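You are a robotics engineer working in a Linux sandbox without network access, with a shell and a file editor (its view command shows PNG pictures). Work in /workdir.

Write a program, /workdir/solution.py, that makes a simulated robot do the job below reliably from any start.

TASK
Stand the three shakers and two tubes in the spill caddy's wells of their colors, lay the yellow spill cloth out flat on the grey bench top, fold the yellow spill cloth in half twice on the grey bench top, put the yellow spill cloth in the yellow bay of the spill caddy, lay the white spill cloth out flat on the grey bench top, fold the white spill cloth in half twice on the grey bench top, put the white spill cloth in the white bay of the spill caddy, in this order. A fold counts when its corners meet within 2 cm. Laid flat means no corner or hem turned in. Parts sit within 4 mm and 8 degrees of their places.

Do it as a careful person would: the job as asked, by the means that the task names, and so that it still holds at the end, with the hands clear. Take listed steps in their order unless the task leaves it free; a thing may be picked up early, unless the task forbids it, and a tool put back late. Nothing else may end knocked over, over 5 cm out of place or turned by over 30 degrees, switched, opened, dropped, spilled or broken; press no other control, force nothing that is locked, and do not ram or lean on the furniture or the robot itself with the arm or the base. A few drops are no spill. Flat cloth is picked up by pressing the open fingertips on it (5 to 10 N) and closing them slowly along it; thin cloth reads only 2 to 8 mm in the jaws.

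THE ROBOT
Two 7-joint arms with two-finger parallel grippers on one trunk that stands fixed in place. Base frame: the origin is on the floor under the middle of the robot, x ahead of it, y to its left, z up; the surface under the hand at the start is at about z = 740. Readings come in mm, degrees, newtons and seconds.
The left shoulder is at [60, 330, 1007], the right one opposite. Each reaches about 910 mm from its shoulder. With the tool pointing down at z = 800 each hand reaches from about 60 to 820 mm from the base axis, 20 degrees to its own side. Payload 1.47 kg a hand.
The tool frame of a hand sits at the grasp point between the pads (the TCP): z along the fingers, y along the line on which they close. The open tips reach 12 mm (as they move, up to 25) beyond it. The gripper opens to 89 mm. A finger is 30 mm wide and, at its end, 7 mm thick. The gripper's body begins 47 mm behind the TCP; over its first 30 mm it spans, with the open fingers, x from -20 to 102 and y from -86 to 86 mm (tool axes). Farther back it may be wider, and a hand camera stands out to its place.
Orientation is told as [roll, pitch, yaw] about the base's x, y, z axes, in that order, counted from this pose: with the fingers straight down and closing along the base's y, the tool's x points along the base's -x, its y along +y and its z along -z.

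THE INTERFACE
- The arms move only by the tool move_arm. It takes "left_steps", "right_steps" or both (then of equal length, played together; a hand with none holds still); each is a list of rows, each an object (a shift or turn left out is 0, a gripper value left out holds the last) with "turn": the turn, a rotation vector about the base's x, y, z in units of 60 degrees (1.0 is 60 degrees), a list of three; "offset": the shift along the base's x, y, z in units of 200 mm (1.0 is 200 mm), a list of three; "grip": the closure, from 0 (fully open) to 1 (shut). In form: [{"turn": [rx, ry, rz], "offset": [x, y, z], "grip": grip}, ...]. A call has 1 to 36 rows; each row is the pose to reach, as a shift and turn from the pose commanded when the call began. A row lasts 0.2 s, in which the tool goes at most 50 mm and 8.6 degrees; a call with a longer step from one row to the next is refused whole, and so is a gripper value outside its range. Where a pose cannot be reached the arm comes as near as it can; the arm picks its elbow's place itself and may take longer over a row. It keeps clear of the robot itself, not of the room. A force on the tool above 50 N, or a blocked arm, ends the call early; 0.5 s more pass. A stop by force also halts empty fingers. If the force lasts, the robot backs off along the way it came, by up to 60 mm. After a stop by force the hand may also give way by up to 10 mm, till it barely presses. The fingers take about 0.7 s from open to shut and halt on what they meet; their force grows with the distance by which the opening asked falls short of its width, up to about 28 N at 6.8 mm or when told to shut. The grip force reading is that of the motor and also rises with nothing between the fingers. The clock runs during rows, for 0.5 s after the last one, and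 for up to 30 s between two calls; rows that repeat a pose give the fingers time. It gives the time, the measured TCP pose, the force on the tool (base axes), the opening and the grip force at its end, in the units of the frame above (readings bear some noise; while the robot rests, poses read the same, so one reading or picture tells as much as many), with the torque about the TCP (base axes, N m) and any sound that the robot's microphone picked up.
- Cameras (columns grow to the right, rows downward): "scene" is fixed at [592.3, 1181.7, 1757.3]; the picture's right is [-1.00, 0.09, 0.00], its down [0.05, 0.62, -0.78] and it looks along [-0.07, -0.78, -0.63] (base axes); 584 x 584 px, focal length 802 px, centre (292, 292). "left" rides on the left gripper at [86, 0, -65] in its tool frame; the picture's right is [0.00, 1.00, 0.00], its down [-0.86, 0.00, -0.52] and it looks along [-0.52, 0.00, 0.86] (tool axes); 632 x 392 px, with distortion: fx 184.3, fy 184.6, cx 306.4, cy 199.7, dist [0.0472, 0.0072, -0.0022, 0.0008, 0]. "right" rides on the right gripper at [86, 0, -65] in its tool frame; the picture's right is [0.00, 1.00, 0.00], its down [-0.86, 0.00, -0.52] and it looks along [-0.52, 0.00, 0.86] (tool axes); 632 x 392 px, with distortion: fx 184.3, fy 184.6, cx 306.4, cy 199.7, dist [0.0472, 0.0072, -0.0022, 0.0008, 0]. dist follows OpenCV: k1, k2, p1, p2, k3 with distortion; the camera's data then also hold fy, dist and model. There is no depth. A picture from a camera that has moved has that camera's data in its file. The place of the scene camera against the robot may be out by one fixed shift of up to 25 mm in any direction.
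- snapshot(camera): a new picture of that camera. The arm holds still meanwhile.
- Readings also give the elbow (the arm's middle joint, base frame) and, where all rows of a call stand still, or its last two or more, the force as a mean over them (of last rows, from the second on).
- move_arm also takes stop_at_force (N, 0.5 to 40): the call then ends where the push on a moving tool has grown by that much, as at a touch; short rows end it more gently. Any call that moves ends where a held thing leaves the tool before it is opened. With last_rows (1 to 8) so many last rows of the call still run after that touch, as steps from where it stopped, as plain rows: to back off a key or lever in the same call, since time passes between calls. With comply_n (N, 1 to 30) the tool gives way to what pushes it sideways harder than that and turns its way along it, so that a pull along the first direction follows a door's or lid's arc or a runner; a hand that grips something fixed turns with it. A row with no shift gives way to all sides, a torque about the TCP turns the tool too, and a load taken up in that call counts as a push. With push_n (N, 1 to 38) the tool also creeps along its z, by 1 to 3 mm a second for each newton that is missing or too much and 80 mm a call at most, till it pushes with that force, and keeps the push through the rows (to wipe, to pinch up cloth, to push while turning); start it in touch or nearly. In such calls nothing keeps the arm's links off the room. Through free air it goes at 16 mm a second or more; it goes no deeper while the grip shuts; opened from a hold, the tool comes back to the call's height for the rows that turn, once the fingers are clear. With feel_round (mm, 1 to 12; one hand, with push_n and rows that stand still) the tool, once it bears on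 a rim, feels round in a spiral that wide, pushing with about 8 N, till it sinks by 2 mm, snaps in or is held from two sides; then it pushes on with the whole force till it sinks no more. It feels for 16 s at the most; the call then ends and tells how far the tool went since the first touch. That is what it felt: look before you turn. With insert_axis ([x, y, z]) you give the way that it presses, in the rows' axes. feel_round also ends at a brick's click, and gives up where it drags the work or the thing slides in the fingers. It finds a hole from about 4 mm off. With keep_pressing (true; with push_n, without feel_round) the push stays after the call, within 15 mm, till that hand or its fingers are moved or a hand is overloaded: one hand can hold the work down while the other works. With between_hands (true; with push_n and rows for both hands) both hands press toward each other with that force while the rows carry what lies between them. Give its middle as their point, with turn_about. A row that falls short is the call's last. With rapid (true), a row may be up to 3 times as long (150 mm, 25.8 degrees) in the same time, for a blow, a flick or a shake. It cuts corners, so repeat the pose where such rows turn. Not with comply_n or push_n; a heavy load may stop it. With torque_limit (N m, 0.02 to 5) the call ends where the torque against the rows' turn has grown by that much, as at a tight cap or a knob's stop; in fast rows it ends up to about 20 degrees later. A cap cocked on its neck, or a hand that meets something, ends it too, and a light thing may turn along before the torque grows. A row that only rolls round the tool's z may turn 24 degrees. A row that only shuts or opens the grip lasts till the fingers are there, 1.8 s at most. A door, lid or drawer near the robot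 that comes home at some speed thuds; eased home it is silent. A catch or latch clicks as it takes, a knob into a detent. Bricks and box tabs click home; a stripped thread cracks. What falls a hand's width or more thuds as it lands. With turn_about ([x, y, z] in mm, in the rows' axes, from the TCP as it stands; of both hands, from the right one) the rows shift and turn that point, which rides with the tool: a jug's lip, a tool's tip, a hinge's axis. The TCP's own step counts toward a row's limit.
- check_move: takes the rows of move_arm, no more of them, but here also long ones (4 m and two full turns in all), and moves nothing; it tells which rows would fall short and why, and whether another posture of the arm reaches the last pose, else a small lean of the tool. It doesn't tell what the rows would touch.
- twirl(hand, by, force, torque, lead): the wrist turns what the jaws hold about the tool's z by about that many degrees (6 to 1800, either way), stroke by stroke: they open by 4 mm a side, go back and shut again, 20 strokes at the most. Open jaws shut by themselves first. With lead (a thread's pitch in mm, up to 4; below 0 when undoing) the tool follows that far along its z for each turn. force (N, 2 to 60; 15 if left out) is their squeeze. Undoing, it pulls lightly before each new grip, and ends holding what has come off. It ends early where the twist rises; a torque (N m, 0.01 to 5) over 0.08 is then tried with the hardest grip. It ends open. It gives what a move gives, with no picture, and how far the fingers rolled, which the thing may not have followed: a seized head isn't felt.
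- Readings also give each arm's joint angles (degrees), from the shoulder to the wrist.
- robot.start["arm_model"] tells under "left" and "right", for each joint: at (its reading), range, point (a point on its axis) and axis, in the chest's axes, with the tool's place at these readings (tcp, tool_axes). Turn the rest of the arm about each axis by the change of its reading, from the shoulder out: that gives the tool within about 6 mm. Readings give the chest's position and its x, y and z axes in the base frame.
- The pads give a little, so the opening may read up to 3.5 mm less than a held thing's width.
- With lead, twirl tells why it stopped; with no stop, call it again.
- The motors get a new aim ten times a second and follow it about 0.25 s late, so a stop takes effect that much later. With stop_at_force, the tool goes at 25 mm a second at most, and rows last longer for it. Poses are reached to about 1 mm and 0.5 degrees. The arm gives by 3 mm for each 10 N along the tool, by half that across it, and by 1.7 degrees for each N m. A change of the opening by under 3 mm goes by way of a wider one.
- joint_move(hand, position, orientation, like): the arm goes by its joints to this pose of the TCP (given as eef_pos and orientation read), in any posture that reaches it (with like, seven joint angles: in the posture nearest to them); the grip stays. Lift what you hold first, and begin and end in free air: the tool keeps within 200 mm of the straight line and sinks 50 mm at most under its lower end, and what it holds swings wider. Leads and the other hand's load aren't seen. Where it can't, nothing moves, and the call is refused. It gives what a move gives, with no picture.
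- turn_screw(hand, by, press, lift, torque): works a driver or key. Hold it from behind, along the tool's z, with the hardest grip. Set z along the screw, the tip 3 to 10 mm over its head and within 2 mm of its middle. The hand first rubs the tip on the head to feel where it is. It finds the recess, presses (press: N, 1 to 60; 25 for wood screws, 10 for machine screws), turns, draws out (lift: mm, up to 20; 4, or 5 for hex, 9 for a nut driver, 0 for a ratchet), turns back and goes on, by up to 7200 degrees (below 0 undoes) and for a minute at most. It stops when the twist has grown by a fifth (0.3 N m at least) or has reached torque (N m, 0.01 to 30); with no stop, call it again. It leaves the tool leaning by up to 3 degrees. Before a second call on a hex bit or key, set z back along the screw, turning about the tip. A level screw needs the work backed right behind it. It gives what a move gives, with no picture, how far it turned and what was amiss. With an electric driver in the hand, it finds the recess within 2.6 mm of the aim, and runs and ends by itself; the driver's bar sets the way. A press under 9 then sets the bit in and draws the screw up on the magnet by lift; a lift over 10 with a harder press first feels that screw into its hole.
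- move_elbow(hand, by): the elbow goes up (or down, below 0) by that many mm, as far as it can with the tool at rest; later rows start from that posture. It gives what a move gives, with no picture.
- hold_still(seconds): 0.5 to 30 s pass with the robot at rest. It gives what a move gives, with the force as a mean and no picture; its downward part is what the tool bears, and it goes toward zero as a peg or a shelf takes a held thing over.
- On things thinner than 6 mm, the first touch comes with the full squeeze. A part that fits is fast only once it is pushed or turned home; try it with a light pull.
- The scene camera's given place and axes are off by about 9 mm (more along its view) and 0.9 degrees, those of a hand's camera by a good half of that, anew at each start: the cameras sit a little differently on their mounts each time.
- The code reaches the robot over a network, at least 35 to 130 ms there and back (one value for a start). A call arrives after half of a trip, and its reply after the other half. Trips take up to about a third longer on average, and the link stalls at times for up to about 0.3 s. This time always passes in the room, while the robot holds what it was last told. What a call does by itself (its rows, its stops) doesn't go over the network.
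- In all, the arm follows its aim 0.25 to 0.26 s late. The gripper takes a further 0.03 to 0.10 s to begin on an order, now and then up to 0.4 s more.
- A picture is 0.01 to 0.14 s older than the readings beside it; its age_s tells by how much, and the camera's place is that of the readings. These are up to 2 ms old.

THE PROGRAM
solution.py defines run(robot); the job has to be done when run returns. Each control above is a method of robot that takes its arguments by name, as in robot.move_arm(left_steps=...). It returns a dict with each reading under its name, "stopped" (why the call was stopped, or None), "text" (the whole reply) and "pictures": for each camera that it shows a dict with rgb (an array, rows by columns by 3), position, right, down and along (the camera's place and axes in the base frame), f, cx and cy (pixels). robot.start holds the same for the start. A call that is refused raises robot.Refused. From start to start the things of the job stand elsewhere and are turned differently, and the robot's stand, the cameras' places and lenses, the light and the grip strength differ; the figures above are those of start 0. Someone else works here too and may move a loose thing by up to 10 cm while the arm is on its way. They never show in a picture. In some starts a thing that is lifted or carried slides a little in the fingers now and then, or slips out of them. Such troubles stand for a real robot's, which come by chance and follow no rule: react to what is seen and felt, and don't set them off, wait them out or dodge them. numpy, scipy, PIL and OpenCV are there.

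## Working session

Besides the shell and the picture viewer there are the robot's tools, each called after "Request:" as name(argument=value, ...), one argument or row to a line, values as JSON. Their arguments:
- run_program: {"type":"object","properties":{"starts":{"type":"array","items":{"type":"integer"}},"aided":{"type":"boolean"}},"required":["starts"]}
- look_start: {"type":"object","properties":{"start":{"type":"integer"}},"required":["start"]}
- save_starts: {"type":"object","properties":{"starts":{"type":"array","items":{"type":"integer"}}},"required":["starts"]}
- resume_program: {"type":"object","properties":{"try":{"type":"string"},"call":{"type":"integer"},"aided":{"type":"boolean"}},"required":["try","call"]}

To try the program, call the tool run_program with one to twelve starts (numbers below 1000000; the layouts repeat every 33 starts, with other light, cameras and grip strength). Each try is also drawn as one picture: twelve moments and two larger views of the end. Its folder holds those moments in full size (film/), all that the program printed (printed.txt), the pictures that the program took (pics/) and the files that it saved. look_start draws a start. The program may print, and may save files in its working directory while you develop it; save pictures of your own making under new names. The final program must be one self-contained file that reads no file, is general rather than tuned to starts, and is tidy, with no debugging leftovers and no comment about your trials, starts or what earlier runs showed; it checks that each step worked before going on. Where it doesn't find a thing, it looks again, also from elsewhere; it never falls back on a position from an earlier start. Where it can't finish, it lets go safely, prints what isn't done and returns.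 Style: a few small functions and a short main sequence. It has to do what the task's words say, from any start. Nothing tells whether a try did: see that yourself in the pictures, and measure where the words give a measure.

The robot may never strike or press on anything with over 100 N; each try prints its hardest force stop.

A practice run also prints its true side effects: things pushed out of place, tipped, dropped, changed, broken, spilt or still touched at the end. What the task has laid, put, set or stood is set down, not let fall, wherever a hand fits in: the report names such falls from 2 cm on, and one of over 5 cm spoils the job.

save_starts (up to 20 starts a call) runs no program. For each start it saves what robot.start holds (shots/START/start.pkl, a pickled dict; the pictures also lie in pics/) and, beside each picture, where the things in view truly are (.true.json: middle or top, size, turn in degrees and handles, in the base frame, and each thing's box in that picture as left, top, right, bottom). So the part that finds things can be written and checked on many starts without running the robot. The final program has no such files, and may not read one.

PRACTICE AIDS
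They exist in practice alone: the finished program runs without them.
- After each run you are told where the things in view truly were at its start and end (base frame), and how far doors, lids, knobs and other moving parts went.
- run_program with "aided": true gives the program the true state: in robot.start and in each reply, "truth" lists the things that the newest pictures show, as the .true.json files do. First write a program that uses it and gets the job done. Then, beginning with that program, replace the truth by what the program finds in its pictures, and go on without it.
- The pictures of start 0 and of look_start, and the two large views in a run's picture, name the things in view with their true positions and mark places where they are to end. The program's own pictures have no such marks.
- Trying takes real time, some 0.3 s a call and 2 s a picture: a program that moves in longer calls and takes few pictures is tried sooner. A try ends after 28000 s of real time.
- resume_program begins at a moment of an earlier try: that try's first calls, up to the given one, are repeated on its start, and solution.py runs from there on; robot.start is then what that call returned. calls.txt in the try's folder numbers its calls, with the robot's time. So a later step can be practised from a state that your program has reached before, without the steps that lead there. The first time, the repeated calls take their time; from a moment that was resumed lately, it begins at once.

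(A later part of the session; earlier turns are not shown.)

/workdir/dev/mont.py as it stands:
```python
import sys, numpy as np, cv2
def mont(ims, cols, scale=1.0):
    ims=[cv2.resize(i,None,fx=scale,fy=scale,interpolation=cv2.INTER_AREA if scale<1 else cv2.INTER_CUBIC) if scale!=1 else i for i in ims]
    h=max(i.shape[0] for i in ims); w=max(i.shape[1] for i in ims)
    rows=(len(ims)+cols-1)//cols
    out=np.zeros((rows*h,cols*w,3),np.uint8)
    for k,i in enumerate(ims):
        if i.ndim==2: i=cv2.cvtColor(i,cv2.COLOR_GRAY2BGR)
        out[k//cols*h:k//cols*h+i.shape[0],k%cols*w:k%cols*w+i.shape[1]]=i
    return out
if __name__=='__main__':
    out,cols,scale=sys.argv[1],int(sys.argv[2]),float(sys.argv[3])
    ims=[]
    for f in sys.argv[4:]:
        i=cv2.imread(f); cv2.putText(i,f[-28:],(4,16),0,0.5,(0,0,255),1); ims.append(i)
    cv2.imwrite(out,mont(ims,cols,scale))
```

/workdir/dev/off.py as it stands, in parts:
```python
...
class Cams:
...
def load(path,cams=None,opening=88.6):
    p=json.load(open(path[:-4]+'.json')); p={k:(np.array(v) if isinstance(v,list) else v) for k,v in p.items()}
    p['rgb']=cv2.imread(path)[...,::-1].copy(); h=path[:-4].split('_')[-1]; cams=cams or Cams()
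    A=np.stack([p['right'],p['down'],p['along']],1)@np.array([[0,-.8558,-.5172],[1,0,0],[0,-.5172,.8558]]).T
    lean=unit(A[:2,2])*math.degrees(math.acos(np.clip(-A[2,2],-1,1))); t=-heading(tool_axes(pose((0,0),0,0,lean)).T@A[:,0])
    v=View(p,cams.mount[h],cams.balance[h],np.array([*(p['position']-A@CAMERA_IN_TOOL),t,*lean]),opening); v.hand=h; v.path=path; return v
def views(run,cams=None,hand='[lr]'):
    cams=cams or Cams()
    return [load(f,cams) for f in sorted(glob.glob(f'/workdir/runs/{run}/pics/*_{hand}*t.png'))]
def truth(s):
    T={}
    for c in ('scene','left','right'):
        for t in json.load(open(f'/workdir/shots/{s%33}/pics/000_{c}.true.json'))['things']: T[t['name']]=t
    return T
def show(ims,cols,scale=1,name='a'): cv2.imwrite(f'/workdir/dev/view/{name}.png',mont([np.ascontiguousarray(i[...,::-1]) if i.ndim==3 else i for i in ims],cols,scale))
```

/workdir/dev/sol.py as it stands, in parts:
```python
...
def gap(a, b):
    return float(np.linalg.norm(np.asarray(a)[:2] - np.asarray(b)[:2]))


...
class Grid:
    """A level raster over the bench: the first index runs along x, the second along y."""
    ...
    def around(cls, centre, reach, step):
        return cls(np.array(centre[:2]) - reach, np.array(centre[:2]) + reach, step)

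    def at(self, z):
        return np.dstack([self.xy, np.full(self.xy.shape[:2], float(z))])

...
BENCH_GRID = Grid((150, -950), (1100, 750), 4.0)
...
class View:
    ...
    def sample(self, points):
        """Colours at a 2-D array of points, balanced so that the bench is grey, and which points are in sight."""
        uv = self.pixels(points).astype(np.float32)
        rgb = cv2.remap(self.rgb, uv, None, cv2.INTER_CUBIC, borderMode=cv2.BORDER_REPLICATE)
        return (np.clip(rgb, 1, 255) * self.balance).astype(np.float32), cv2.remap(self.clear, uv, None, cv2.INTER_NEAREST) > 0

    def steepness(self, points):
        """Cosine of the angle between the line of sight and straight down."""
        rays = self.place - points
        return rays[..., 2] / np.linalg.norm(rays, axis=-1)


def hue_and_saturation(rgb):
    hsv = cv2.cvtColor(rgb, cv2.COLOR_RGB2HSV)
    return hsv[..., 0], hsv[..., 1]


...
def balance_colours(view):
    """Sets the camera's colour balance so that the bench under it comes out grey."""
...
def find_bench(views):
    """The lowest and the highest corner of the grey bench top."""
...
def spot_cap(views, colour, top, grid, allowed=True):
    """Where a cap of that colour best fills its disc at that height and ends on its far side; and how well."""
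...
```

View /workdir/dev/view/b.png

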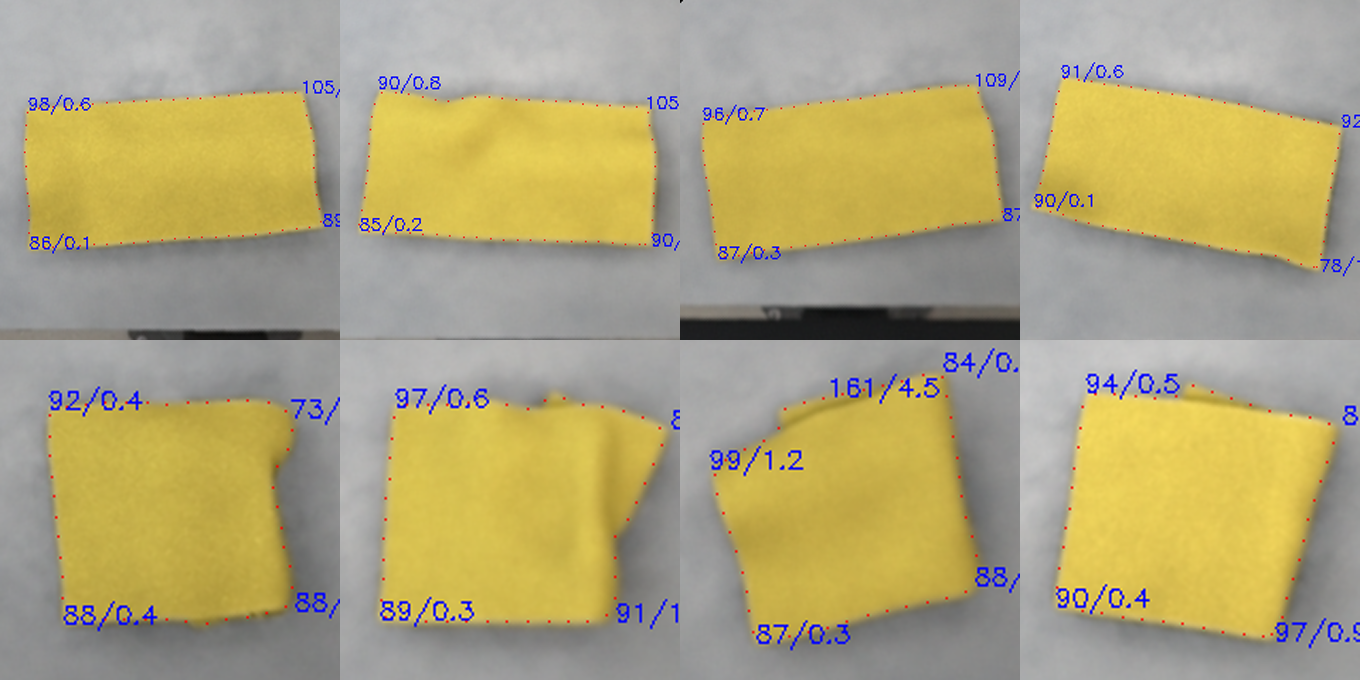

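```bash
cd /workdir; cat dev/parts/30_find.py | sed -n 1,130p; cat dev/build.sh
```

```text
# ---------------------------------------------------------------- finding the bench, the caddy and the bottles

RIM, FLOOR = BENCH + 32.0, BENCH + 4.0
CADDY_HALF = np.array([124.0, 182.0])
LABEL_HALF = 60.0
BAYS = {"yellow": (-30.0, -90.0), "white": (-30.0, 90.0)}
BOTTLES = {                 # radius, height, place of its well in the caddy
    "green": (12.0, 80.0, (92.0, 146.0)),
    "black": (16.0, 80.0, (92.0, 82.0)),
    "purple": (21.0, 95.0, (92.0, 12.0)),
    "blue": (21.0, 95.0, (92.0, -65.5)),
    "orange": (21.0, 95.0, (92.0, -143.5)),
}
RING_WIDTH = 8.0            # a well's coloured ring ends this far outside its bottle


def balance_colours(view):
    """Sets the camera's colour balance so that the bench under it comes out grey."""
    rgb, seen = view.sample(Grid.around(view.place, 200, 4.0).at(BENCH))
    logs = np.log(rgb[seen & (hue_and_saturation(rgb)[1] < 0.3)])
    tints = logs - logs.mean(axis=1, keepdims=True)
    cool = tints[:, 0] - tints[:, 2]
    view.balance *= np.exp(-np.median(tints[cool < np.percentile(cool, 25) + 0.03], axis=0))


def looks_like_bench(rgb):
    """Which cells of BENCH_GRID are as grey and as bright as the middle of the bench."""
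    smooth = cv2.GaussianBlur(rgb, (0, 0), 1.0)
    grey = (abs(warmth(smooth)) < 0.06) & (hue_and_saturation(smooth)[1] < 0.08)
    middle = (abs(BENCH_GRID.xy - [500, 0]) < [200, 280]).all(-1)
    shade = smooth[..., 1] / np.median(smooth[middle][:, 1])
    return grey & (shade > 0.55) & (shade < 1.18)


def find_bench(views):
    """The lowest and the highest corner of the grey bench top."""
    grey, seen = mosaic(views, BENCH_GRID, BENCH, looks_like_bench)
    top = biggest_blob(ndimage.binary_opening((grey > 0.5) & seen, iterations=3))
    spans = [np.flatnonzero(top.sum(axis=1 - axis) > 25) for axis in (0, 1)]
    if not all(map(len, spans)):
        raise Trouble("the bench top is not in sight")
    return BENCH_GRID.place([s[0] for s in spans]), BENCH_GRID.place([s[-1] for s in spans])


def on_caddy(caddy, local, z):
    """A point given in the caddy's own axes; a caddy is [x, y, turn]."""
    u = towards(caddy[2])
    return np.array([*(caddy[:2] + local[0] * u + local[1] * perp(u)), z])


def in_caddy_axes(caddy, xy):
    u = towards(caddy[2])
    return (xy - caddy[:2]) @ np.stack([u, perp(u)], 1)


def beyond_caddy(caddy, xy):
    """Distance of points from the caddy's outline, below zero inside."""
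    over = abs(in_caddy_axes(caddy, xy)) - CADDY_HALF
    return np.linalg.norm(np.maximum(over, 0), axis=-1) + np.minimum(over.max(axis=-1), 0)


def spot_caddy(views):
    """The caddy's rough place, from the pattern of its red parts; None if it is not in sight."""
    red, seen = mosaic(views, BENCH_GRID, RIM - 12, lambda rgb: coloured(rgb, "red"))
    signed, offsets = (2 * red - 1) * seen, Grid.around((0, 0), 240, BENCH_GRID.step).xy
    found = []
    for turn in range(0, 360, 3):
        caddy = np.array([0.0, 0.0, turn])
        outside = beyond_caddy(caddy, offsets)
        pattern = np.where(outside < 0, 1.0, -1.0 * (outside < 24))
        for bay in BAYS.values():
            pattern[abs(in_caddy_axes(caddy, offsets) - bay).max(-1) < LABEL_HALF] = -1
        score = cv2.filter2D(signed, -1, (pattern / abs(pattern).sum()).astype(np.float32), borderType=cv2.BORDER_CONSTANT)
        place, fit = BENCH_GRID.peak(score)
        found.append((fit, *place, turn))
    return np.array(max(found)[1:]) if max(found)[0] > 0.35 else None


def caddy_marks(view, caddy, search):
    """Well rings and label corners in the picture, each as (point in the caddy's axes, pixel)."""
    def not_red(rgb):
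        return (rgb[..., 1:].max(-1) - 0.45 * rgb[..., 0]) / np.median(rgb[..., 0])

    def ring(radius):
        return lambda xy: (np.linalg.norm(xy, axis=-1) - radius, 1.0)

    def corner(signs):
        def shape(xy):
            out = in_caddy_axes(np.array([0, 0, caddy[2]]), xy) * signs
            return out.max(-1), out.min(-1) > -28
        return shape

    marks = [((*well, RIM), ring(radius + RING_WIDTH), 0.07) for radius, _, well in BOTTLES.values()]
    marks += [((*(bay + LABEL_HALF * signs), FLOOR), corner(signs), 0.25)
              for bay in BAYS.values() for signs in np.array(list(itertools.product((-1, 1), repeat=2)))]
    found = []
    for local, shape, least in marks:
        point = on_caddy(caddy, local, local[2])
        if view.steepness(point) > 0.62:
            point, strength = edge_match(view, point, not_red, shape, search)
            if strength > least:
                found.append((local, view.pixels(point)))
    return found


def fit_caddy(views, caddy, calibrate=False):
    """The caddy's exact place from its marks, or None; `calibrate` also corrects the camera's mount."""
    mount = views[0].mount
    for search in (15, 6):
        marks = [(view, *mark) for view in views for mark in caddy_marks(view, caddy, search)]
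        if len(marks) < (12 if calibrate else 3):
            return None

        def misfit(x):
            errors = [view.pixels(on_caddy(x, local, local[2]), x[3:] if calibrate else None) - pixel for view, local, pixel in marks]
            return np.r_[np.ravel(errors), 0.25 * x[3:] / [4, 4, 4, 0.5, 0.5, 0.5] if calibrate else []]

        x = np.r_[caddy, mount] if calibrate else caddy
        for scale in (3.0, 0.4):
            x = optimize.least_squares(misfit, x, loss="cauchy", f_scale=scale).x
        caddy = x[:3]
        if calibrate:
            mount[:] = x[3:]
    agreeing = np.linalg.norm(misfit(x)[:2 * len(marks)].reshape(-1, 2), axis=1) < 1.3
    fit_caddy.debug = (len(marks), agreeing.sum(), np.median(abs(misfit(x))), marks)  #DEV
    return caddy if agreeing.sum() >= max(3, 0.55 * len(marks)) else None


def spot_cap(views, colour, top, grid, allowed=True):
    """Where a cap of that colour best fills its disc at that height and ends on its far side; and how well."""
#!/bin/sh
cd /workdir; cat dev/parts/*.py > dev/sol.py
```

```bash
cd /workdir; cat dev/parts/50_bottles.py; grep -vE "^ +#" runs/013_start31/log.txt | cut -c1-150 | awk '/^zone/{exit} 1' | head -70
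```

```text
# ---------------------------------------------------------------- bottles

GRIP_DEPTH = 15.0           # the TCP sits this far under the top of a cap
HOVER = 886.0               # TCP height with the fingertips just above the tallest bottle
CARRY = 950.0
LEANS = (0, 15, 28, 40, 48, 56, 63)


def jaws_for(colour):
    return 2 * BOTTLES[colour][0] + 26


def best_stance(room, hand, colour, xy, foot, lean):
    """The best pose with that lean for holding a bottle that stands at xy, or None."""
    obstacles, found = room.obstacles(without=colour), []
    for swing in range(-150, 151, 15):
        turn = bearing(hand, xy) + swing
        p = pose(xy, foot + BOTTLES[colour][1] - GRIP_DEPTH, turn, lean * towards(turn))
        reach = min(slack(hand, p), slack(hand, at_height(p, CARRY)))
        free = room.clearance(p, jaws_for(colour), obstacles) if reach > 3 else 0
        if free > 5:
            found.append((min(free, 25) + 0.3 * min(reach, 40) - 0.03 * abs(swing), swing, p))
    return max(found)[2] if found else None


def carry_way(start, end):
    """Poses at carrying height between two stances, along which a held bottle stays upright."""
    lean = np.linalg.norm(end[4:])
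    return [pose(p, CARRY, p[3], lean * towards(p[3])) for p in np.linspace(start, end, 7)]


def free_spots(room, colour):
    """Bare places for putting a bottle down, those best reached by both hands first."""
    xy = BENCH_GRID.xy[::8, ::8]
    free = (ndimage.distance_transform_edt(room.bare)[::8, ::8] * BENCH_GRID.step > 45) & (beyond_caddy(room.caddy, xy) > 70)
    for name, place in room.bottles.items():
        if place is not None and name != colour and name not in room.seated:
            free &= np.linalg.norm(xy - place, axis=-1) > 120
    return sorted(xy[free], key=lambda spot: gap(spot, (500, -20)))[:6]


def plan_transfer(room, colour, direct):
    """(hand, pick pose, put pose) for a bottle: to its well if `direct`, else to a handier spot; or None."""
    start = room.bottles[colour]
    goals = [room.well(colour)] if direct else [spot for spot in free_spots(room, colour) if gap(spot, start) > 60]
    for lean in LEANS:
        for hand in [RIGHT] if direct else [RIGHT, LEFT]:
            pick = best_stance(room, hand, colour, start, BENCH, lean)
            for goal in goals if pick is not None else []:
                put = best_stance(room, hand, colour, goal, FLOOR if direct else BENCH, lean)
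                if put is not None and way_slack(hand, carry_way(pick, put)) > 0:
                    return hand, pick, put
        if direct and lean >= 40:
            break
    return None


def holds_bottle(rig, hand, colour):
    return abs(rig.opening(hand) - 2 * BOTTLES[colour][0] + 1) < 5


def let_go(rig, hand, opening):
    rig.fingers([hand], [opening])
    rig.move({hand: at_height(rig.aim[hand], max(CARRY, rig.aim[hand][2]))}, step=25)


def grasp_bottle(rig, hand, colour):
    """Shuts the fingers and lifts; tells whether the bottle came along."""
    rig.fingers([hand], [2 * BOTTLES[colour][0] + 6, 0])
    if holds_bottle(rig, hand, colour):
        rig.move({hand: at_height(rig.aim[hand], CARRY)}, step=25)
    else:
        let_go(rig, hand, jaws_for(colour))
    return holds_bottle(rig, hand, colour)


def pick_bottle(rig, room, hand, colour, pick):
    """Lifts a standing bottle; returns how far its axis lies to the camera side of the TCP, or None."""
    travel(rig, hand, [at_height(pick, CARRY), at_height(pick, HOVER)], opening=jaws_for(colour))
    room.bottles[colour] = seen = measure_cap(rig.look(hand), colour, BENCH + BOTTLES[colour][1], pick)
    print("seen", colour, seen, pick[3:])  #DEV
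    if seen is None:
        room.misses.append((colour, pick))
    if seen is None or gap(seen, pick) > 12:
        return None
    pick = pose(seen, *pick[2:4], pick[4:])
    rig.move({hand: at_height(pick, HOVER - 8)})
    room.bottles[colour] = None
    if not rig.move({hand: pick}, step=12, stop_at_force=5):
        return let_go(rig, hand, jaws_for(colour))
    offset = (seen - rig.pose[hand][:2]) @ towards(pick[3])
    return offset if grasp_bottle(rig, hand, colour) else None


def lower_bottle(rig, hand, put):
    """Lowers the held bottle till it bears on something; tells whether that is about as low as `put`."""
    rig.move({hand: raised(put, -8)}, step=12, stop_at_force=4)
    return rig.pose[hand][2] < put[2] + 16


def over_well(rig, room, colour, put):
    """Carries the held bottle over its well, wherever the caddy now is; returns the stance there, or None."""
    lean = np.linalg.norm(put[4:])
    for _ in range(3):
        if put is None or not rig.move({RIGHT: carry_way(rig.aim[RIGHT], put)}, settle=2):
            return None
        if not caddy_in_place(room, rig.look(RIGHT)):
            find_caddy(rig, room, opening=None)
            if gap(put, room.well(colour)) < 12:
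                rig.move({RIGHT: at_height(put, CARRY)}, settle=2)
        if gap(put, room.well(colour)) < 12:
            return put if holds_bottle(rig, RIGHT, colour) else None
        put = best_stance(room, RIGHT, colour, room.well(colour), FLOOR, lean)
    return None


def insert_bottle(rig, put):
    """Lowers the held bottle into the well under it, feeling for the hole if it lands on the rim."""
    on_rim = raised(put, RIM - FLOOR)
    rig.move({RIGHT: at_height(put, CARRY - 8)})
    for _ in range(3):
        if lower_bottle(rig, RIGHT, put):
            return True
        if rig.pose[RIGHT][2] > on_rim[2] + 14:
            return False
        touched = rig.pose[RIGHT][2]
        rig.move({RIGHT: at_height(put, touched + 4)})
    if lower_bottle(rig, RIGHT, put):
        return True
    rig.fingers([RIGHT], [0, 0], push_n=6, feel_round=5, insert_axis=[0, 0, -1])
    return rig.pose[RIGHT][2] < put[2] + 16


def put_down(rig, room, hand, colour, way):
    rig.move({hand: way[:-1]}, settle=1)
    if holds_bottle(rig, hand, colour):
        lower_bottle(rig, hand, way[-1])
    let_go(rig, hand, jaws_for(colour))
    room.misses.clear()


def free_stance(room, hand, colour, lean):
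    stances = (best_stance(room, hand, colour, spot, BENCH, lean) for spot in free_spots(room, colour))
    stance = next((p for p in stances if p is not None), None)
    if stance is None:
        raise Trouble(f"there is no free spot for the {colour} bottle")
    return stance


def set_aside(rig, room, hand, colour, put):
    put_down(rig, room, hand, colour, carry_way(rig.aim[hand], put) + [put])
    room.bottles[colour] = put[:2]


def is_seated(room, view, colour):
    cap = Grid.around(room.well(colour), 60, 2.0)
    inside = np.linalg.norm(cap.xy - room.well(colour), axis=-1) < BOTTLES[colour][0] - 4
    return coloured(view.sample(cap.at(FLOOR + BOTTLES[colour][1]))[0], colour)[inside].mean() > 0.75


def transfer(rig, room, colour, direct, plan):
    hand, pick, put = plan
    lean = np.linalg.norm(put[4:])
    offset = pick_bottle(rig, room, hand, colour, pick)
    if offset is None:
        return
    if not direct:
        return set_aside(rig, room, hand, colour, put)
    put = over_well(rig, room, colour, put)
    print("well", colour, room.well(colour), offset, room.caddy)  #DEV
    if put is not None and insert_bottle(rig, pose(room.well(colour) - offset * towards(put[3]), *put[2:4], put[4:])):
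        let_go(rig, hand, jaws_for(colour))
        view = rig.look(hand)
        caddy_in_place(room, view)
        if is_seated(room, view, colour):
            room.seated.add(colour)
    elif holds_bottle(rig, hand, colour):
        rig.move({hand: at_height(rig.aim[hand], CARRY)}, step=25)
        set_aside(rig, room, hand, colour, free_stance(room, hand, colour, lean))


def fallen_grips(room, colour, lying):
    """Ways to take a fallen bottle, as (hand, pose): slanted to stand it up, or else from straight above."""
    axis, obstacles = towards(lying[2]), room.obstacles(without=colour)
    for hand in (RIGHT, LEFT):
        near_cap = lying[:2] + (BOTTLES[colour][1] / 2 - 18) * axis
        p = pose(near_cap, BENCH + 31, wrist_turn(hand, near_cap, lying[2]), -30 * axis)
        if way_slack(hand, [p, at_height(p, CARRY)]) > 3 and room.clearance(p, jaws_for(colour), obstacles) > 6:
            yield hand, p
    upright = [(hand, pose(lying, BENCH + 27, wrist_turn(hand, lying, lying[2] + flip))) for hand in HANDS for flip in (0, 180)]
    upright = [(hand, p) for hand, p in upright if way_slack(hand, [p, at_height(p, CARRY)]) > 0]
    yield from sorted(upright, key=lambda grip: -room.clearance(raised(grip[1], 34), jaws_for(colour), obstacles))


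def raise_fallen(rig, room, colour):
    """Stands a fallen bottle on a free spot, or first lays it there if the slanted hand cannot get at it."""
    rough, room.bottles[colour] = room.bottles[colour], None
    view = look_at(rig, RIGHT if rough[1] < 150 else LEFT, rough[:2], 1020)
    lying, fit = spot_fallen([view], colour, Grid.around(rough, 160, 2.0))
    hand, pick = next(fallen_grips(room, colour, lying), (None, None))
    print("fallen", colour, lying, fit, hand, pick)  #DEV
    if fit < 0.55 or hand is None:
        return room.misses.append((colour, rough))
    slanted = pick[4:].any()
    put = free_stance(room, hand, colour, 60 if slanted else 0)
    if not slanted:
        put = pose(put, BENCH + 30, wrist_turn(hand, put, bearing(hand, put) - 50 * SIDE[hand] + pick[3] - lying[2]))
    travel(rig, hand, [at_height(pick, CARRY), at_height(pick, HOVER)], opening=jaws_for(colour))
    if not rig.move({hand: pick}, step=12, stop_at_force=5):
        rig.move({hand: raised(rig.aim[hand], 3)})
    if grasp_bottle(rig, hand, colour):
        put_down(rig, room, hand, colour, [pose(put, CARRY, put[3]), at_height(put, CARRY), put])


def next_transfer(room):
    """The handiest bottle to move next, as (colour, direct, plan), or None."""
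    waiting = [colour for colour in BOTTLES.keys() - room.seated if room.bottles[colour] is not None]
    waiting.sort(key=lambda colour: gap(room.bottles[colour], shoulder(RIGHT)))
    for direct in (True, False):
        plans = [(colour, direct, plan) for colour in waiting for plan in [plan_transfer(room, colour, direct)] if plan]
        if plans:
            return min(plans, key=lambda choice: np.linalg.norm(choice[2][1][4:]))
    return None


def stock_bottles(rig, room):
    for _ in range(30):
        waiting = [colour for colour in BOTTLES if colour not in room.seated]
        if not waiting:
            return
        if any(room.bottles[colour] is None for colour in waiting):
            survey(rig, room)
        fallen = [colour for colour in waiting if room.bottles[colour] is not None and len(room.bottles[colour]) == 3]
        choice = None if fallen else next_transfer(room)
        print("transfer", choice and choice[:2], {c: room.bottles[c] for c in waiting}, choice and choice[2])  #DEV
        if fallen:
            raise_fallen(rig, room, fallen[0])
        elif choice is not None:
            transfer(rig, room, *choice)
        else:
            room.bottles[waiting[0]] = None
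    raise Trouble("not in their wells: " + ", ".join(waiting))


{'across': 0, 'side': 50, 'lean': 25, 'f2': 10}
bench [ 198. -790.] [994. 410.] caddy [ 475.1 -370.1  113.4] mount [-2.3 -5.  -6.8  0.2 -0.2 -0.2]
transfer ('orange', True) {'green': array([650.1, -84.3]), 'black': None, 'purple': array([608.2,  30.2]), 'blue': array([733.1, -82.4]), 'orange': ar
seen orange [500.8  84.9] [28.3  0.   0. ]
well orange [ 570.7 -228.9] 0.323379304238651 [ 475.6 -370.4  113.4]
   TEXT stopped in row 11 (right hand): the force on the tool changed by as much as was asked; the commanded pose now lies on the row's line, as far a
transfer ('green', True) {'green': array([649.9, -84. ]), 'black': None, 'purple': array([608.4,  30.4]), 'blue': array([732.8, -82. ])} ('right', arr
seen green [652.7 -83.2] [22.6  0.   0. ]
well green [ 304.8 -343.9] -0.24506596302676753 [ 475.3 -370.4  113.4]
   TEXT stopped in row 12 (right hand): the force on the tool changed by as much as was asked; the commanded pose now lies on the row's line, as far a
transfer ('purple', True) {'black': None, 'purple': array([608.4,  30.3]), 'blue': array([732.9, -81.9])} ('right', array([608.4,  30.3, 820. ,  33.3,
seen purple [609.5  30.2] [33.3  0.   0. ]
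well purple [ 427.6 -290.3] 0.559032614849245 [ 475.1 -370.   113.4]
   TEXT stopped in row 9 (right hand): the force on the tool changed by as much as was asked; the commanded pose now lies on the row's line, as far al
   TEXT stopped in row 2 (right hand): the force on the tool changed by as much as was asked; the commanded pose now lies on the row's line, as far al
   TEXT stopped in row 4 (right hand): the force on the tool changed by as much as was asked; the commanded pose now lies on the row's line, as far al
transfer ('blue', True) {'black': None, 'blue': array([733. , -81.3])} ('right', array([733. , -81.3, 820. ,  20.3,  14.1,   5.2]), array([ 498.3, -25
seen blue [734.8 -82. ] [20.3 14.1  5.2]
well blue [ 498.1 -259.6] 0.7914296408545387 [ 474.7 -370.1  113.5]
   TEXT stopped in row 11 (right hand): the force on the tool changed by as much as was asked; the commanded pose now lies on the row's line, as far a
transfer None {'black': None} None
transfer None {'black': None} None
transfer None {'black': None} None
transfer None {'black': None} None
transfer None {'black': None} None
transfer None {'black': None} None
transfer None {'black': None} None
transfer None {'black': None} None
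transfer None {'black': None} None
transfer None {'black': None} None
transfer None {'black': None} None
transfer None {'black': None} None
transfer None {'black': None} None
transfer None {'black': None} None
transfer None {'black': None} None
transfer None {'black': None} None
transfer None {'black': None} None
transfer None {'black': None} None
transfer None {'black': None} None
transfer None {'black': None} None
transfer None {'black': None} None
transfer None {'black': None} None
transfer None {'black': None} None
transfer None {'black': None} None
transfer None {'black': None} None
transfer None {'black': None} None
TROUBLE not in their wells: black
```

```bash
cd /workdir; sed -n 130,190p dev/parts/30_find.py; cat > dev/t10.py <<'E'
from off import *
T=truth(31)
for k,t in T.items(): print(k,{a:b for a,b in t.items() if a in('middle','top','size','turn','position')})
V=views('013_start31'); print(len(V),[v.path[-14:] for v in V[:12]])
show([V[i].rgb.astype('u1') for i in (2,3,4,5,6,7)],2)
E
cd dev; python3 t10.py
```

```text
    """Where a cap of that colour best fills its disc at that height and ends on its far side; and how well."""
    radius, points = BOTTLES[colour][0], grid.at(top)
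    offsets = np.linalg.norm(Grid.around((0, 0), grid.step * round((radius + 4) / grid.step), grid.step).xy, axis=-1)
    disc = (offsets < radius - 1.5).astype(np.float32)
    total, weights = 0.0, 0.0
    for view in views:
        rgb, seen = view.sample(points)
        mask = (coloured(rgb, colour) & seen).astype(np.float32)
        away = np.arctan2(grid.xy[..., 1] - view.place[1], grid.xy[..., 0] - view.place[0])
        index, beyond = np.indices(mask.shape, np.float32), 0.0
        for turn in np.radians([-100, -50, 0, 50, 100]):
            shifted = index + (radius + 6) / grid.step * np.stack([np.cos(away + turn), np.sin(away + turn)])
            beyond = beyond + ndimage.map_coordinates(mask, shifted, order=1) / 5
        weight = ndimage.binary_erosion(seen, disc) * np.maximum(view.steepness(points) - 0.4, 0) ** 2
        total, weights = total + weight * (cv2.filter2D(mask, -1, disc / disc.sum()) ** 2 - 0.65 * beyond), weights + weight
    return grid.peak(ndimage.gaussian_filter(total / (weights + 0.004) * allowed, 0.7))


def pale(rgb):
    grey = hue_and_saturation(rgb)[1] < 0.2
    return grey & (rgb[..., 1] > 1.1 * np.median(rgb[grey][:, 1])) if grey.any() else grey


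def spot_fallen(views, colour, grid, allowed=True):
    """Where a bottle best seems to lie, as [x, y, direction from its foot to its cap]; and how well."""
    radius, height, _ = BOTTLES[colour]
    cap = mosaic(views, grid, BENCH + radius, lambda rgb: coloured(rgb, colour))[0]
    body = mosaic(views, grid, BENCH + radius, lambda rgb: coloured(rgb, colour) | pale(rgb))[0]
    offsets, found = Grid.around((0, 0), 72, grid.step).xy, []

    def contrast(feature, outside, counted):
        inner, outer = outside < -1.5, (outside > 3) & (outside < 11) & counted
        return cv2.filter2D(feature, -1, (inner / inner.sum() - outer / outer.sum()).astype(np.float32))

    for turn in np.arange(0, 360, 2 * grid.step):
        along, across = offsets @ towards(turn), abs(offsets @ perp(towards(turn))) - radius
        score = contrast(cap, np.maximum(abs(along - height / 2 + 7) - 7, across), along > height / 2 - 14)
        score = score + contrast(body, np.maximum(abs(along) - height / 2, across), True)
        place, fit = grid.peak(score / 2 * allowed)
        found.append((fit, *place, turn))
    return np.array(max(found)[1:]), max(found)[0]


def measure_cap(view, colour, top, near):
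    """The exact middle of a cap within reach of `near`, or None."""
    rough, fit = spot_cap([view], colour, top, Grid.around(near, 150, 2.0))
    if fit < 0.5:
        return None
    radius, away = BOTTLES[colour][0], rough - view.place[:2]
    own = np.median(view.sample(Grid.around(rough, radius / 2, 1.0).at(top))[0], axis=(0, 1))
    key = -own if colour == "black" else own - own.mean()

    def far_rim(xy):
        r = np.linalg.norm(xy, axis=-1)
        return r - radius, (xy @ unit(away) > -0.3 * r) | (np.linalg.norm(away) < radius)

    point, strength = edge_match(view, np.array([*rough, top]), lambda rgb: rgb @ key / (key @ key), far_rim, 10)
    return point[:2] if strength > 0.12 else None
spill caddy {'size': [248.0, 364.0, 32.0]}
orange acid neutralizer shaker {'size': [42.0, 42.0, 95.0]}
blue base neutralizer shaker {'size': [42.0, 42.0, 95.0]}
purple absorbent shaker {'size': [42.0, 42.0, 95.0]}
black waste bag tube {'size': [32.0, 32.0, 80.0]}
green test strip tube {'size': [24.0, 24.0, 80.0]}
yellow spill cloth {}
grey bench top {'top': [599.0, -198.0, 740.0], 'size': [1192.0, 790.0]}
yellow bay of the spill caddy {'top': [570.0, -363.0, 744.0], 'size': [180.0, 176.0]}
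white spill cloth {}
white bay of the spill caddy {'top': [404.0, -434.0, 744.0], 'size': [180.0, 176.0]}
216 ['s/000_left.png', '/000_right.png', 's/004_left.png', '/005_right.png', 's/007_left.png', '/008_right.png', 's/011_left.png', '/012_right.png', '/016_right.png', '/018_right.png', '/021_right.png', 's/024_left.png']
```

View /workdir/dev/view/a.png

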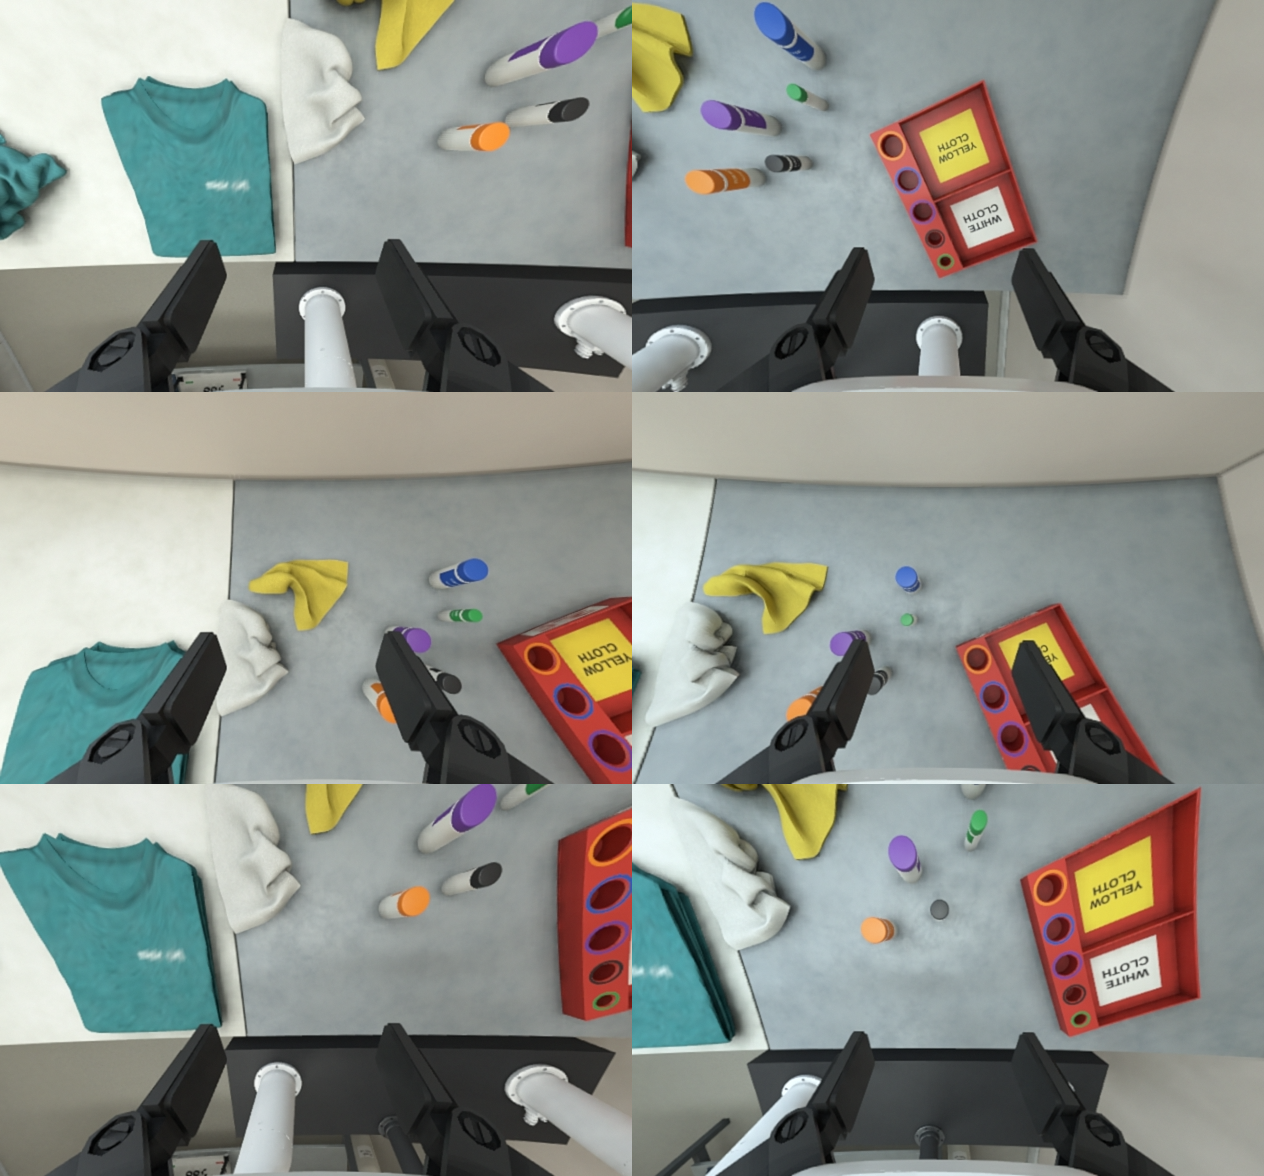

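```bash
cd /workdir; python3 -c "
import json
for t in json.load(open('shots/31/pics/000_scene.true.json'))['things']:
    if 'black' in t['name']: print(t)"; grep -n -B2 -A12 "seen purple" runs/013_start31/log.txt | sed -E 's/ J\[[^]]*\]//g; s/ E\[[^]]*\]//g; s/, /,/g'| cut -c1-170
```

```text
{'name': 'black waste bag tube', 'centre': [533.0, -27.0, 780.0], 'size': [32.0, 32.0, 80.0], 'yaw': 26.0, 'tilt': 0, 'foot_top_z': [740.0, 820.0], 'box': [302, 290, 317, 317]}
85-   #74 t=115.2 rt=204   R10 [607.8,29.8,886.2] [0.0,0.0,-146.7] F[0.4,-0.2,-1.5] w68.7 g0.0
86-   #75 snap pics/091_right.png
87:seen purple [609.5  30.2] [33.3  0.   0. ]
88-   #76 t=116.0 rt=206   R1 [610.0,29.8,878.9] [0.0,0.1,-146.7] F[0.2,-0.2,1.0] w68.7 g0.0
89-   #77 t=118.9 rt=209  {'stop_at_force': 5} R5 [609.5,29.2,819.7] [0.0,0.1,-146.7] F[0.4,-0.1,-0.7] w68.7 g0.0
90-   #78 t=120.8 rt=211   R2 [609.3,30.2,820.1] [-0.1,0.1,-146.7] F[0.7,-0.5,0.3] w41.9 g27.8
91-   #79 t=122.5 rt=214   R6 [608.8,30.1,949.5] [-0.1,0.0,-146.7] F[1.0,-0.1,-2.1] w41.9 g27.4
92-   #80 t=126.1 rt=218   R15 [427.2,-290.4,950.0] [0.0,-0.2,-173.6] F[0.3,0.0,-0.2] w41.9 g27.2
93-   #81 snap pics/099_right.png
94-well purple [ 427.6 -290.3] 0.559032614849245 [ 475.1 -370.   113.4]
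95-   #82 t=127.0 rt=221   R1 [428.1,-290.1,942.6] [0.0,0.0,-174.1] F[0.1,0.3,-2.5] w41.9 g27.2
96-   #83 t=131.8 rt=227  {'stop_at_force': 4} R11 [427.6,-290.2,848.9] [0.0,0.4,-174.1] F[0.3,-0.8,0.0] w41.9 g27.1
97-   TEXT stopped in row 9 (right hand): the force on the tool changed by as much as was asked; the commanded pose now lies on the row's line,as far along as the tool go
98-   #84 t=132.5 rt=228   R1 [425.5,-291.0,852.1] [0.1,-0.6,-173.5] F[0.0,-0.3,-1.2] w41.9 g27.8
99-   #85 t=133.7 rt=229  {'stop_at_force': 4} R4 [427.2,-290.7,849.0] [0.1,-0.1,-173.6] F[-0.1,-0.4,-1.0] w41.9 g28.1
```

```bash
cd /workdir/dev; cat t6.py; cat > t10.py <<'E'
from off import *
import re
for run in sorted(glob.glob('/workdir/runs/01[13]_start*')):
    s=int(run.split('start')[-1]); T=truth(s); c=np.array(T['black waste bag tube']['centre'])
    cams=Cams(); V=[load(f,cams) for f in sorted(glob.glob(run+'/pics/*_[lr]*t.png'))[2:11]]
    for v in V[4:6]: balance_colours(v)
    out=[]
    for v in V:
        g=Grid.around(c,60,2.0); rgb,seen=v.sample(g.at(820)); d=np.linalg.norm(g.xy-c[:2],axis=-1)
        st=v.steepness(np.array([*c[:2],820]))
        if seen[d<16].all() and st>.55:
            val=rgb.max(-1); out.append(f'{st:.2f}:{np.median(val[d<9])/np.median(val[seen&(d>30)]):.2f}')
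    allowed=(abs(BENCH_GRID.xy-[620,-50])<[330,330]).all(-1)
    p,f=spot_cap(V,'black',820,BENCH_GRID,allowed)
    print(run[-11:],f'{gap(p,c):.0f} {f:.2f}',*out)
E
python3 t10.py
```

```text
from off import *
import time
np.set_printoptions(precision=0,suppress=True)
for run,sl in (('011_start4',slice(-6,None)),('011_start10',slice(-6,None)),('011_start27',slice(2,8)),('011_start19',slice(2,8)),*[(f"011_start{k}",slice(2,8)) for k in (17,0,1,4,9,10,22,26,28,29)]):
    V=views(run); balance_colours(V[6]); balance_colours(V[7]); V=V[sl]; lo,hi=find_bench(V)
    ok=(BENCH_GRID.xy>lo+60).all(-1)&(BENCH_GRID.xy<hi-40).all(-1); t0=time.time()
    print(run,' | '.join(f"{c} S{a[0]} {a[1]:.2f} L{b[0]} {b[1]:.2f}" for c in ["black"] for a,b in [(spot_cap(V,c,BENCH+BOTTLES[c][1],BENCH_GRID,ok),spot_fallen(V,c,BENCH_GRID,ok))]),round(time.time()-t0,1))
/011_start0 6 0.79 0.84:0.42 0.88:0.52
/011_start1 4 0.75 0.56:0.28 0.67:0.37 0.94:0.44
011_start10 5 0.70 0.81:0.57 0.94:0.58 0.70:0.41 0.98:0.63
011_start17 4 0.56 0.69:0.36 0.69:0.49 0.80:0.39 0.96:0.56
011_start19 7 0.71 0.74:0.49 0.76:0.40 0.96:0.59
011_start22 10 0.56 0.75:0.38 0.64:0.22 0.88:0.43 0.94:0.63
011_start26 2 0.66 0.95:0.51 0.74:0.46
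011_start27 7 0.54 0.85:0.56 0.98:0.53 0.65:0.44 0.94:0.53 0.58:0.99
011_start28 2 0.76 0.90:0.46 0.99:0.52 0.93:0.52 0.74:0.42
011_start29 2 0.78 0.59:0.38 0.75:0.52 0.71:0.37 0.95:0.46 0.58:0.50
/011_start4 8 0.68 0.75:0.38 0.62:0.52 0.85:0.43 0.89:0.56
/011_start9 1 0.70 0.80:0.42 0.96:0.54 0.90:0.47 0.86:0.53
/013_start0 5 0.78 0.84:0.42 0.88:0.52
013_start10 5 0.61 0.81:0.57 0.94:0.58 0.70:0.41 0.98:0.64
013_start13 5 0.78 0.74:0.47 0.76:0.37 0.95:0.56
013_start16 3 0.61 0.90:0.47 0.63:0.37 0.99:0.55 0.82:0.42
/013_start2 3 0.58 0.80:0.52 0.94:0.59 0.70:0.38 0.98:0.58
013_start20 18 0.18 0.87:0.41 0.81:0.40 0.68:0.42
013_start26 2 0.66 0.95:0.51 0.75:0.47
013_start27 7 0.54 0.85:0.56 0.98:0.53 0.65:0.43 0.94:0.53 0.58:0.99
013_start31 10 0.24 0.63:0.37 0.75:0.58 0.75:0.38 0.99:0.62
/013_start4 9 0.65 0.75:0.38 0.62:0.52 0.85:0.42 0.89:0.56
/013_start5 6 0.80 0.81:0.41 0.88:0.48
/013_start9 1 0.69 0.80:0.42 0.96:0.54 0.90:0.48 0.86:0.53
```

```bash
cd /workdir/dev; cat > t10.py <<'E'
from off import *
import sol
old=sol.coloured
def make(th,mode):
    def f(rgb,colour):
        if colour!='black': return old(rgb,colour)
        sat=hue_and_saturation(rgb)[1]; value=rgb.max(-1)
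        sur=cv2.morphologyEx(value,cv2.MORPH_CLOSE,np.ones((25,25),np.uint8))
        typ=np.median(value[value>0.5*np.percentile(value,90)]) if mode else np.median(value)
        return (value<th*np.minimum(sur,1.05*typ))&(sat<0.3)
    return f
for run in sorted(glob.glob('/workdir/runs/01[13]_start*')):
    s=int(run.split('start')[-1]); T=truth(s); c=np.array(T['black waste bag tube']['centre'])
    cams=Cams(); V=[load(f,cams) for f in sorted(glob.glob(run+'/pics/*_[lr]*t.png'))[2:11]]
    for v in V[4:6]: balance_colours(v)
    lo,hi=find_bench(V[:6]); ok=(BENCH_GRID.xy>lo+[60,25]).all(-1)&(BENCH_GRID.xy<hi-25).all(-1); far=np.linalg.norm(BENCH_GRID.xy-c[:2],axis=-1)>25
    out=[]
    for th,m in ((.64,1),(.72,1),(.78,1)):
        sol.coloured=make(th,m)
        p,f=spot_cap(V[:6],'black',820,BENCH_GRID,ok&~far); q,g=spot_cap(V[:6],'black',820,BENCH_GRID,ok&far)
        out.append(f'| {gap(p,c):2.0f} {f:.2f} {g:.2f}')
    print(run[-11:],*out)
E
python3 t10.py
```

```text
/011_start0 |  6 0.79 0.12 |  5 0.83 0.25 |  5 0.83 0.52
/011_start1 |  4 0.75 0.15 |  4 0.76 0.20 |  3 0.79 0.25
011_start10 |  5 0.70 0.19 |  5 0.80 0.19 |  4 0.80 0.46
011_start17 |  4 0.56 0.19 |  5 0.57 0.37 |  5 0.61 0.55
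011_start19 |  7 0.71 0.19 |  6 0.72 0.30 |  7 0.73 0.49
011_start22 | 11 0.47 0.19 | 10 0.60 0.49 | 10 0.61 0.62
011_start26 |  2 0.66 0.11 |  2 0.74 0.24 |  2 0.78 0.57
011_start27 |  7 0.55 0.45 |  7 0.58 0.55 |  7 0.62 0.54
011_start28 |  2 0.76 0.21 |  2 0.78 0.36 |  2 0.80 0.57
011_start29 |  2 0.77 0.14 |  3 0.79 0.38 |  2 0.76 0.54
/011_start4 |  8 0.68 0.14 |  9 0.71 0.33 |  9 0.74 0.73
/011_start9 |  1 0.69 0.17 |  1 0.71 0.21 |  1 0.73 0.46
/013_start0 |  5 0.78 0.11 |  5 0.83 0.22 |  5 0.83 0.63
013_start10 |  5 0.61 0.20 |  4 0.73 0.20 |  4 0.79 0.49
013_start13 |  5 0.78 0.16 |  4 0.78 0.35 |  5 0.80 0.56
013_start16 |  3 0.61 0.32 |  4 0.68 0.46 |  2 0.69 0.45
/013_start2 |  3 0.59 0.14 |  1 0.71 0.36 |  2 0.76 0.55
013_start20 |  7 0.81 0.14 |  6 0.81 0.29 |  6 0.80 0.55
013_start26 |  2 0.66 0.10 |  3 0.74 0.25 |  2 0.78 0.49
013_start27 |  7 0.54 0.33 |  7 0.59 0.54 |  6 0.60 0.60
013_start31 | 10 0.24 0.21 |  7 0.31 0.28 |  9 0.51 0.40
/013_start4 |  9 0.66 0.15 |  9 0.69 0.30 | 10 0.72 0.75
/013_start5 |  6 0.80 0.18 |  6 0.84 0.23 |  6 0.86 0.58
/013_start9 |  1 0.68 0.16 |  1 0.71 0.21 |  1 0.73 0.41
```

```bash
cd /workdir/dev; python3 - <<'E'
s=open('t10.py').read()
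s=s.replace("""        sur=cv2.morphologyEx(value,cv2.MORPH_CLOSE,np.ones((25,25),np.uint8))
        typ=np.median(value[value>0.5*np.percentile(value,90)]) if mode else np.median(value)
        return (value<th*np.minimum(sur,1.05*typ))&(sat<0.3)""","""        sur=cv2.medianBlur(np.clip(value,0,255).astype(np.uint8),mode)
        return (value<th*sur)&(sat<0.3)""").replace("((.64,1),(.72,1),(.78,1))","((.68,41),(.72,41),(.76,41),(.72,31))")
open('t10.py','w').write(s)
E
python3 t10.py
```

```text
/011_start0 |  5 0.80 0.43 |  5 0.81 0.58 |  5 0.83 0.64 |  5 0.80 0.36
/011_start1 |  4 0.75 0.13 |  3 0.76 0.20 |  4 0.76 0.43 |  3 0.76 0.16
011_start10 |  4 0.68 0.43 |  5 0.74 0.49 |  5 0.78 0.53 |  5 0.72 0.36
011_start17 |  4 0.56 0.45 |  4 0.57 0.55 |  5 0.60 0.60 |  4 0.58 0.45
011_start19 |  6 0.72 0.44 |  6 0.72 0.54 |  6 0.72 0.57 |  6 0.72 0.40
011_start22 | 10 0.60 0.46 | 10 0.60 0.60 | 10 0.62 0.64 | 10 0.60 0.41
011_start26 |  2 0.73 0.50 |  2 0.73 0.56 |  2 0.75 0.60 |  2 0.73 0.40
011_start27 |  7 0.55 0.44 |  7 0.57 0.56 |  7 0.59 0.57 |  7 0.57 0.42
011_start28 |  2 0.78 0.41 |  2 0.79 0.59 |  2 0.80 0.63 |  2 0.79 0.35
011_start29 |  2 0.77 0.34 |  2 0.78 0.51 |  2 0.78 0.59 |  2 0.77 0.31
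/011_start4 |  9 0.71 0.51 |  9 0.71 0.53 |  9 0.72 0.60 |  9 0.71 0.36
/011_start9 |  2 0.72 0.48 |  1 0.72 0.54 |  1 0.72 0.58 |  1 0.72 0.37
/013_start0 |  5 0.78 0.56 |  5 0.80 0.56 |  5 0.83 0.61 |  5 0.78 0.35
013_start10 |  4 0.69 0.42 |  4 0.77 0.55 |  5 0.78 0.51 |  4 0.75 0.33
013_start13 |  4 0.78 0.42 |  4 0.79 0.63 |  5 0.78 0.61 |  5 0.79 0.43
013_start16 |  3 0.63 0.38 |  3 0.65 0.45 |  2 0.66 0.53 |  3 0.65 0.45
/013_start2 |  2 0.67 0.47 |  2 0.73 0.58 |  2 0.76 0.60 |  2 0.73 0.40
013_start20 |  7 0.80 0.16 |  6 0.80 0.26 |  7 0.81 0.33 |  7 0.80 0.25
013_start26 |  2 0.73 0.44 |  2 0.74 0.50 |  3 0.76 0.60 |  2 0.74 0.35
013_start27 |  7 0.55 0.45 |  7 0.57 0.58 |  7 0.59 0.57 |  6 0.57 0.37
013_start31 |  8 0.30 0.42 |  9 0.48 0.57 |  9 0.51 0.58 |  9 0.50 0.44
/013_start4 |  9 0.67 0.46 |  9 0.71 0.52 | 10 0.72 0.56 |  9 0.71 0.38
/013_start5 |  6 0.81 0.42 |  6 0.83 0.60 |  6 0.84 0.61 |  6 0.83 0.35
/013_start9 |  2 0.72 0.38 |  2 0.72 0.52 |  1 0.72 0.57 |  2 0.72 0.34
```

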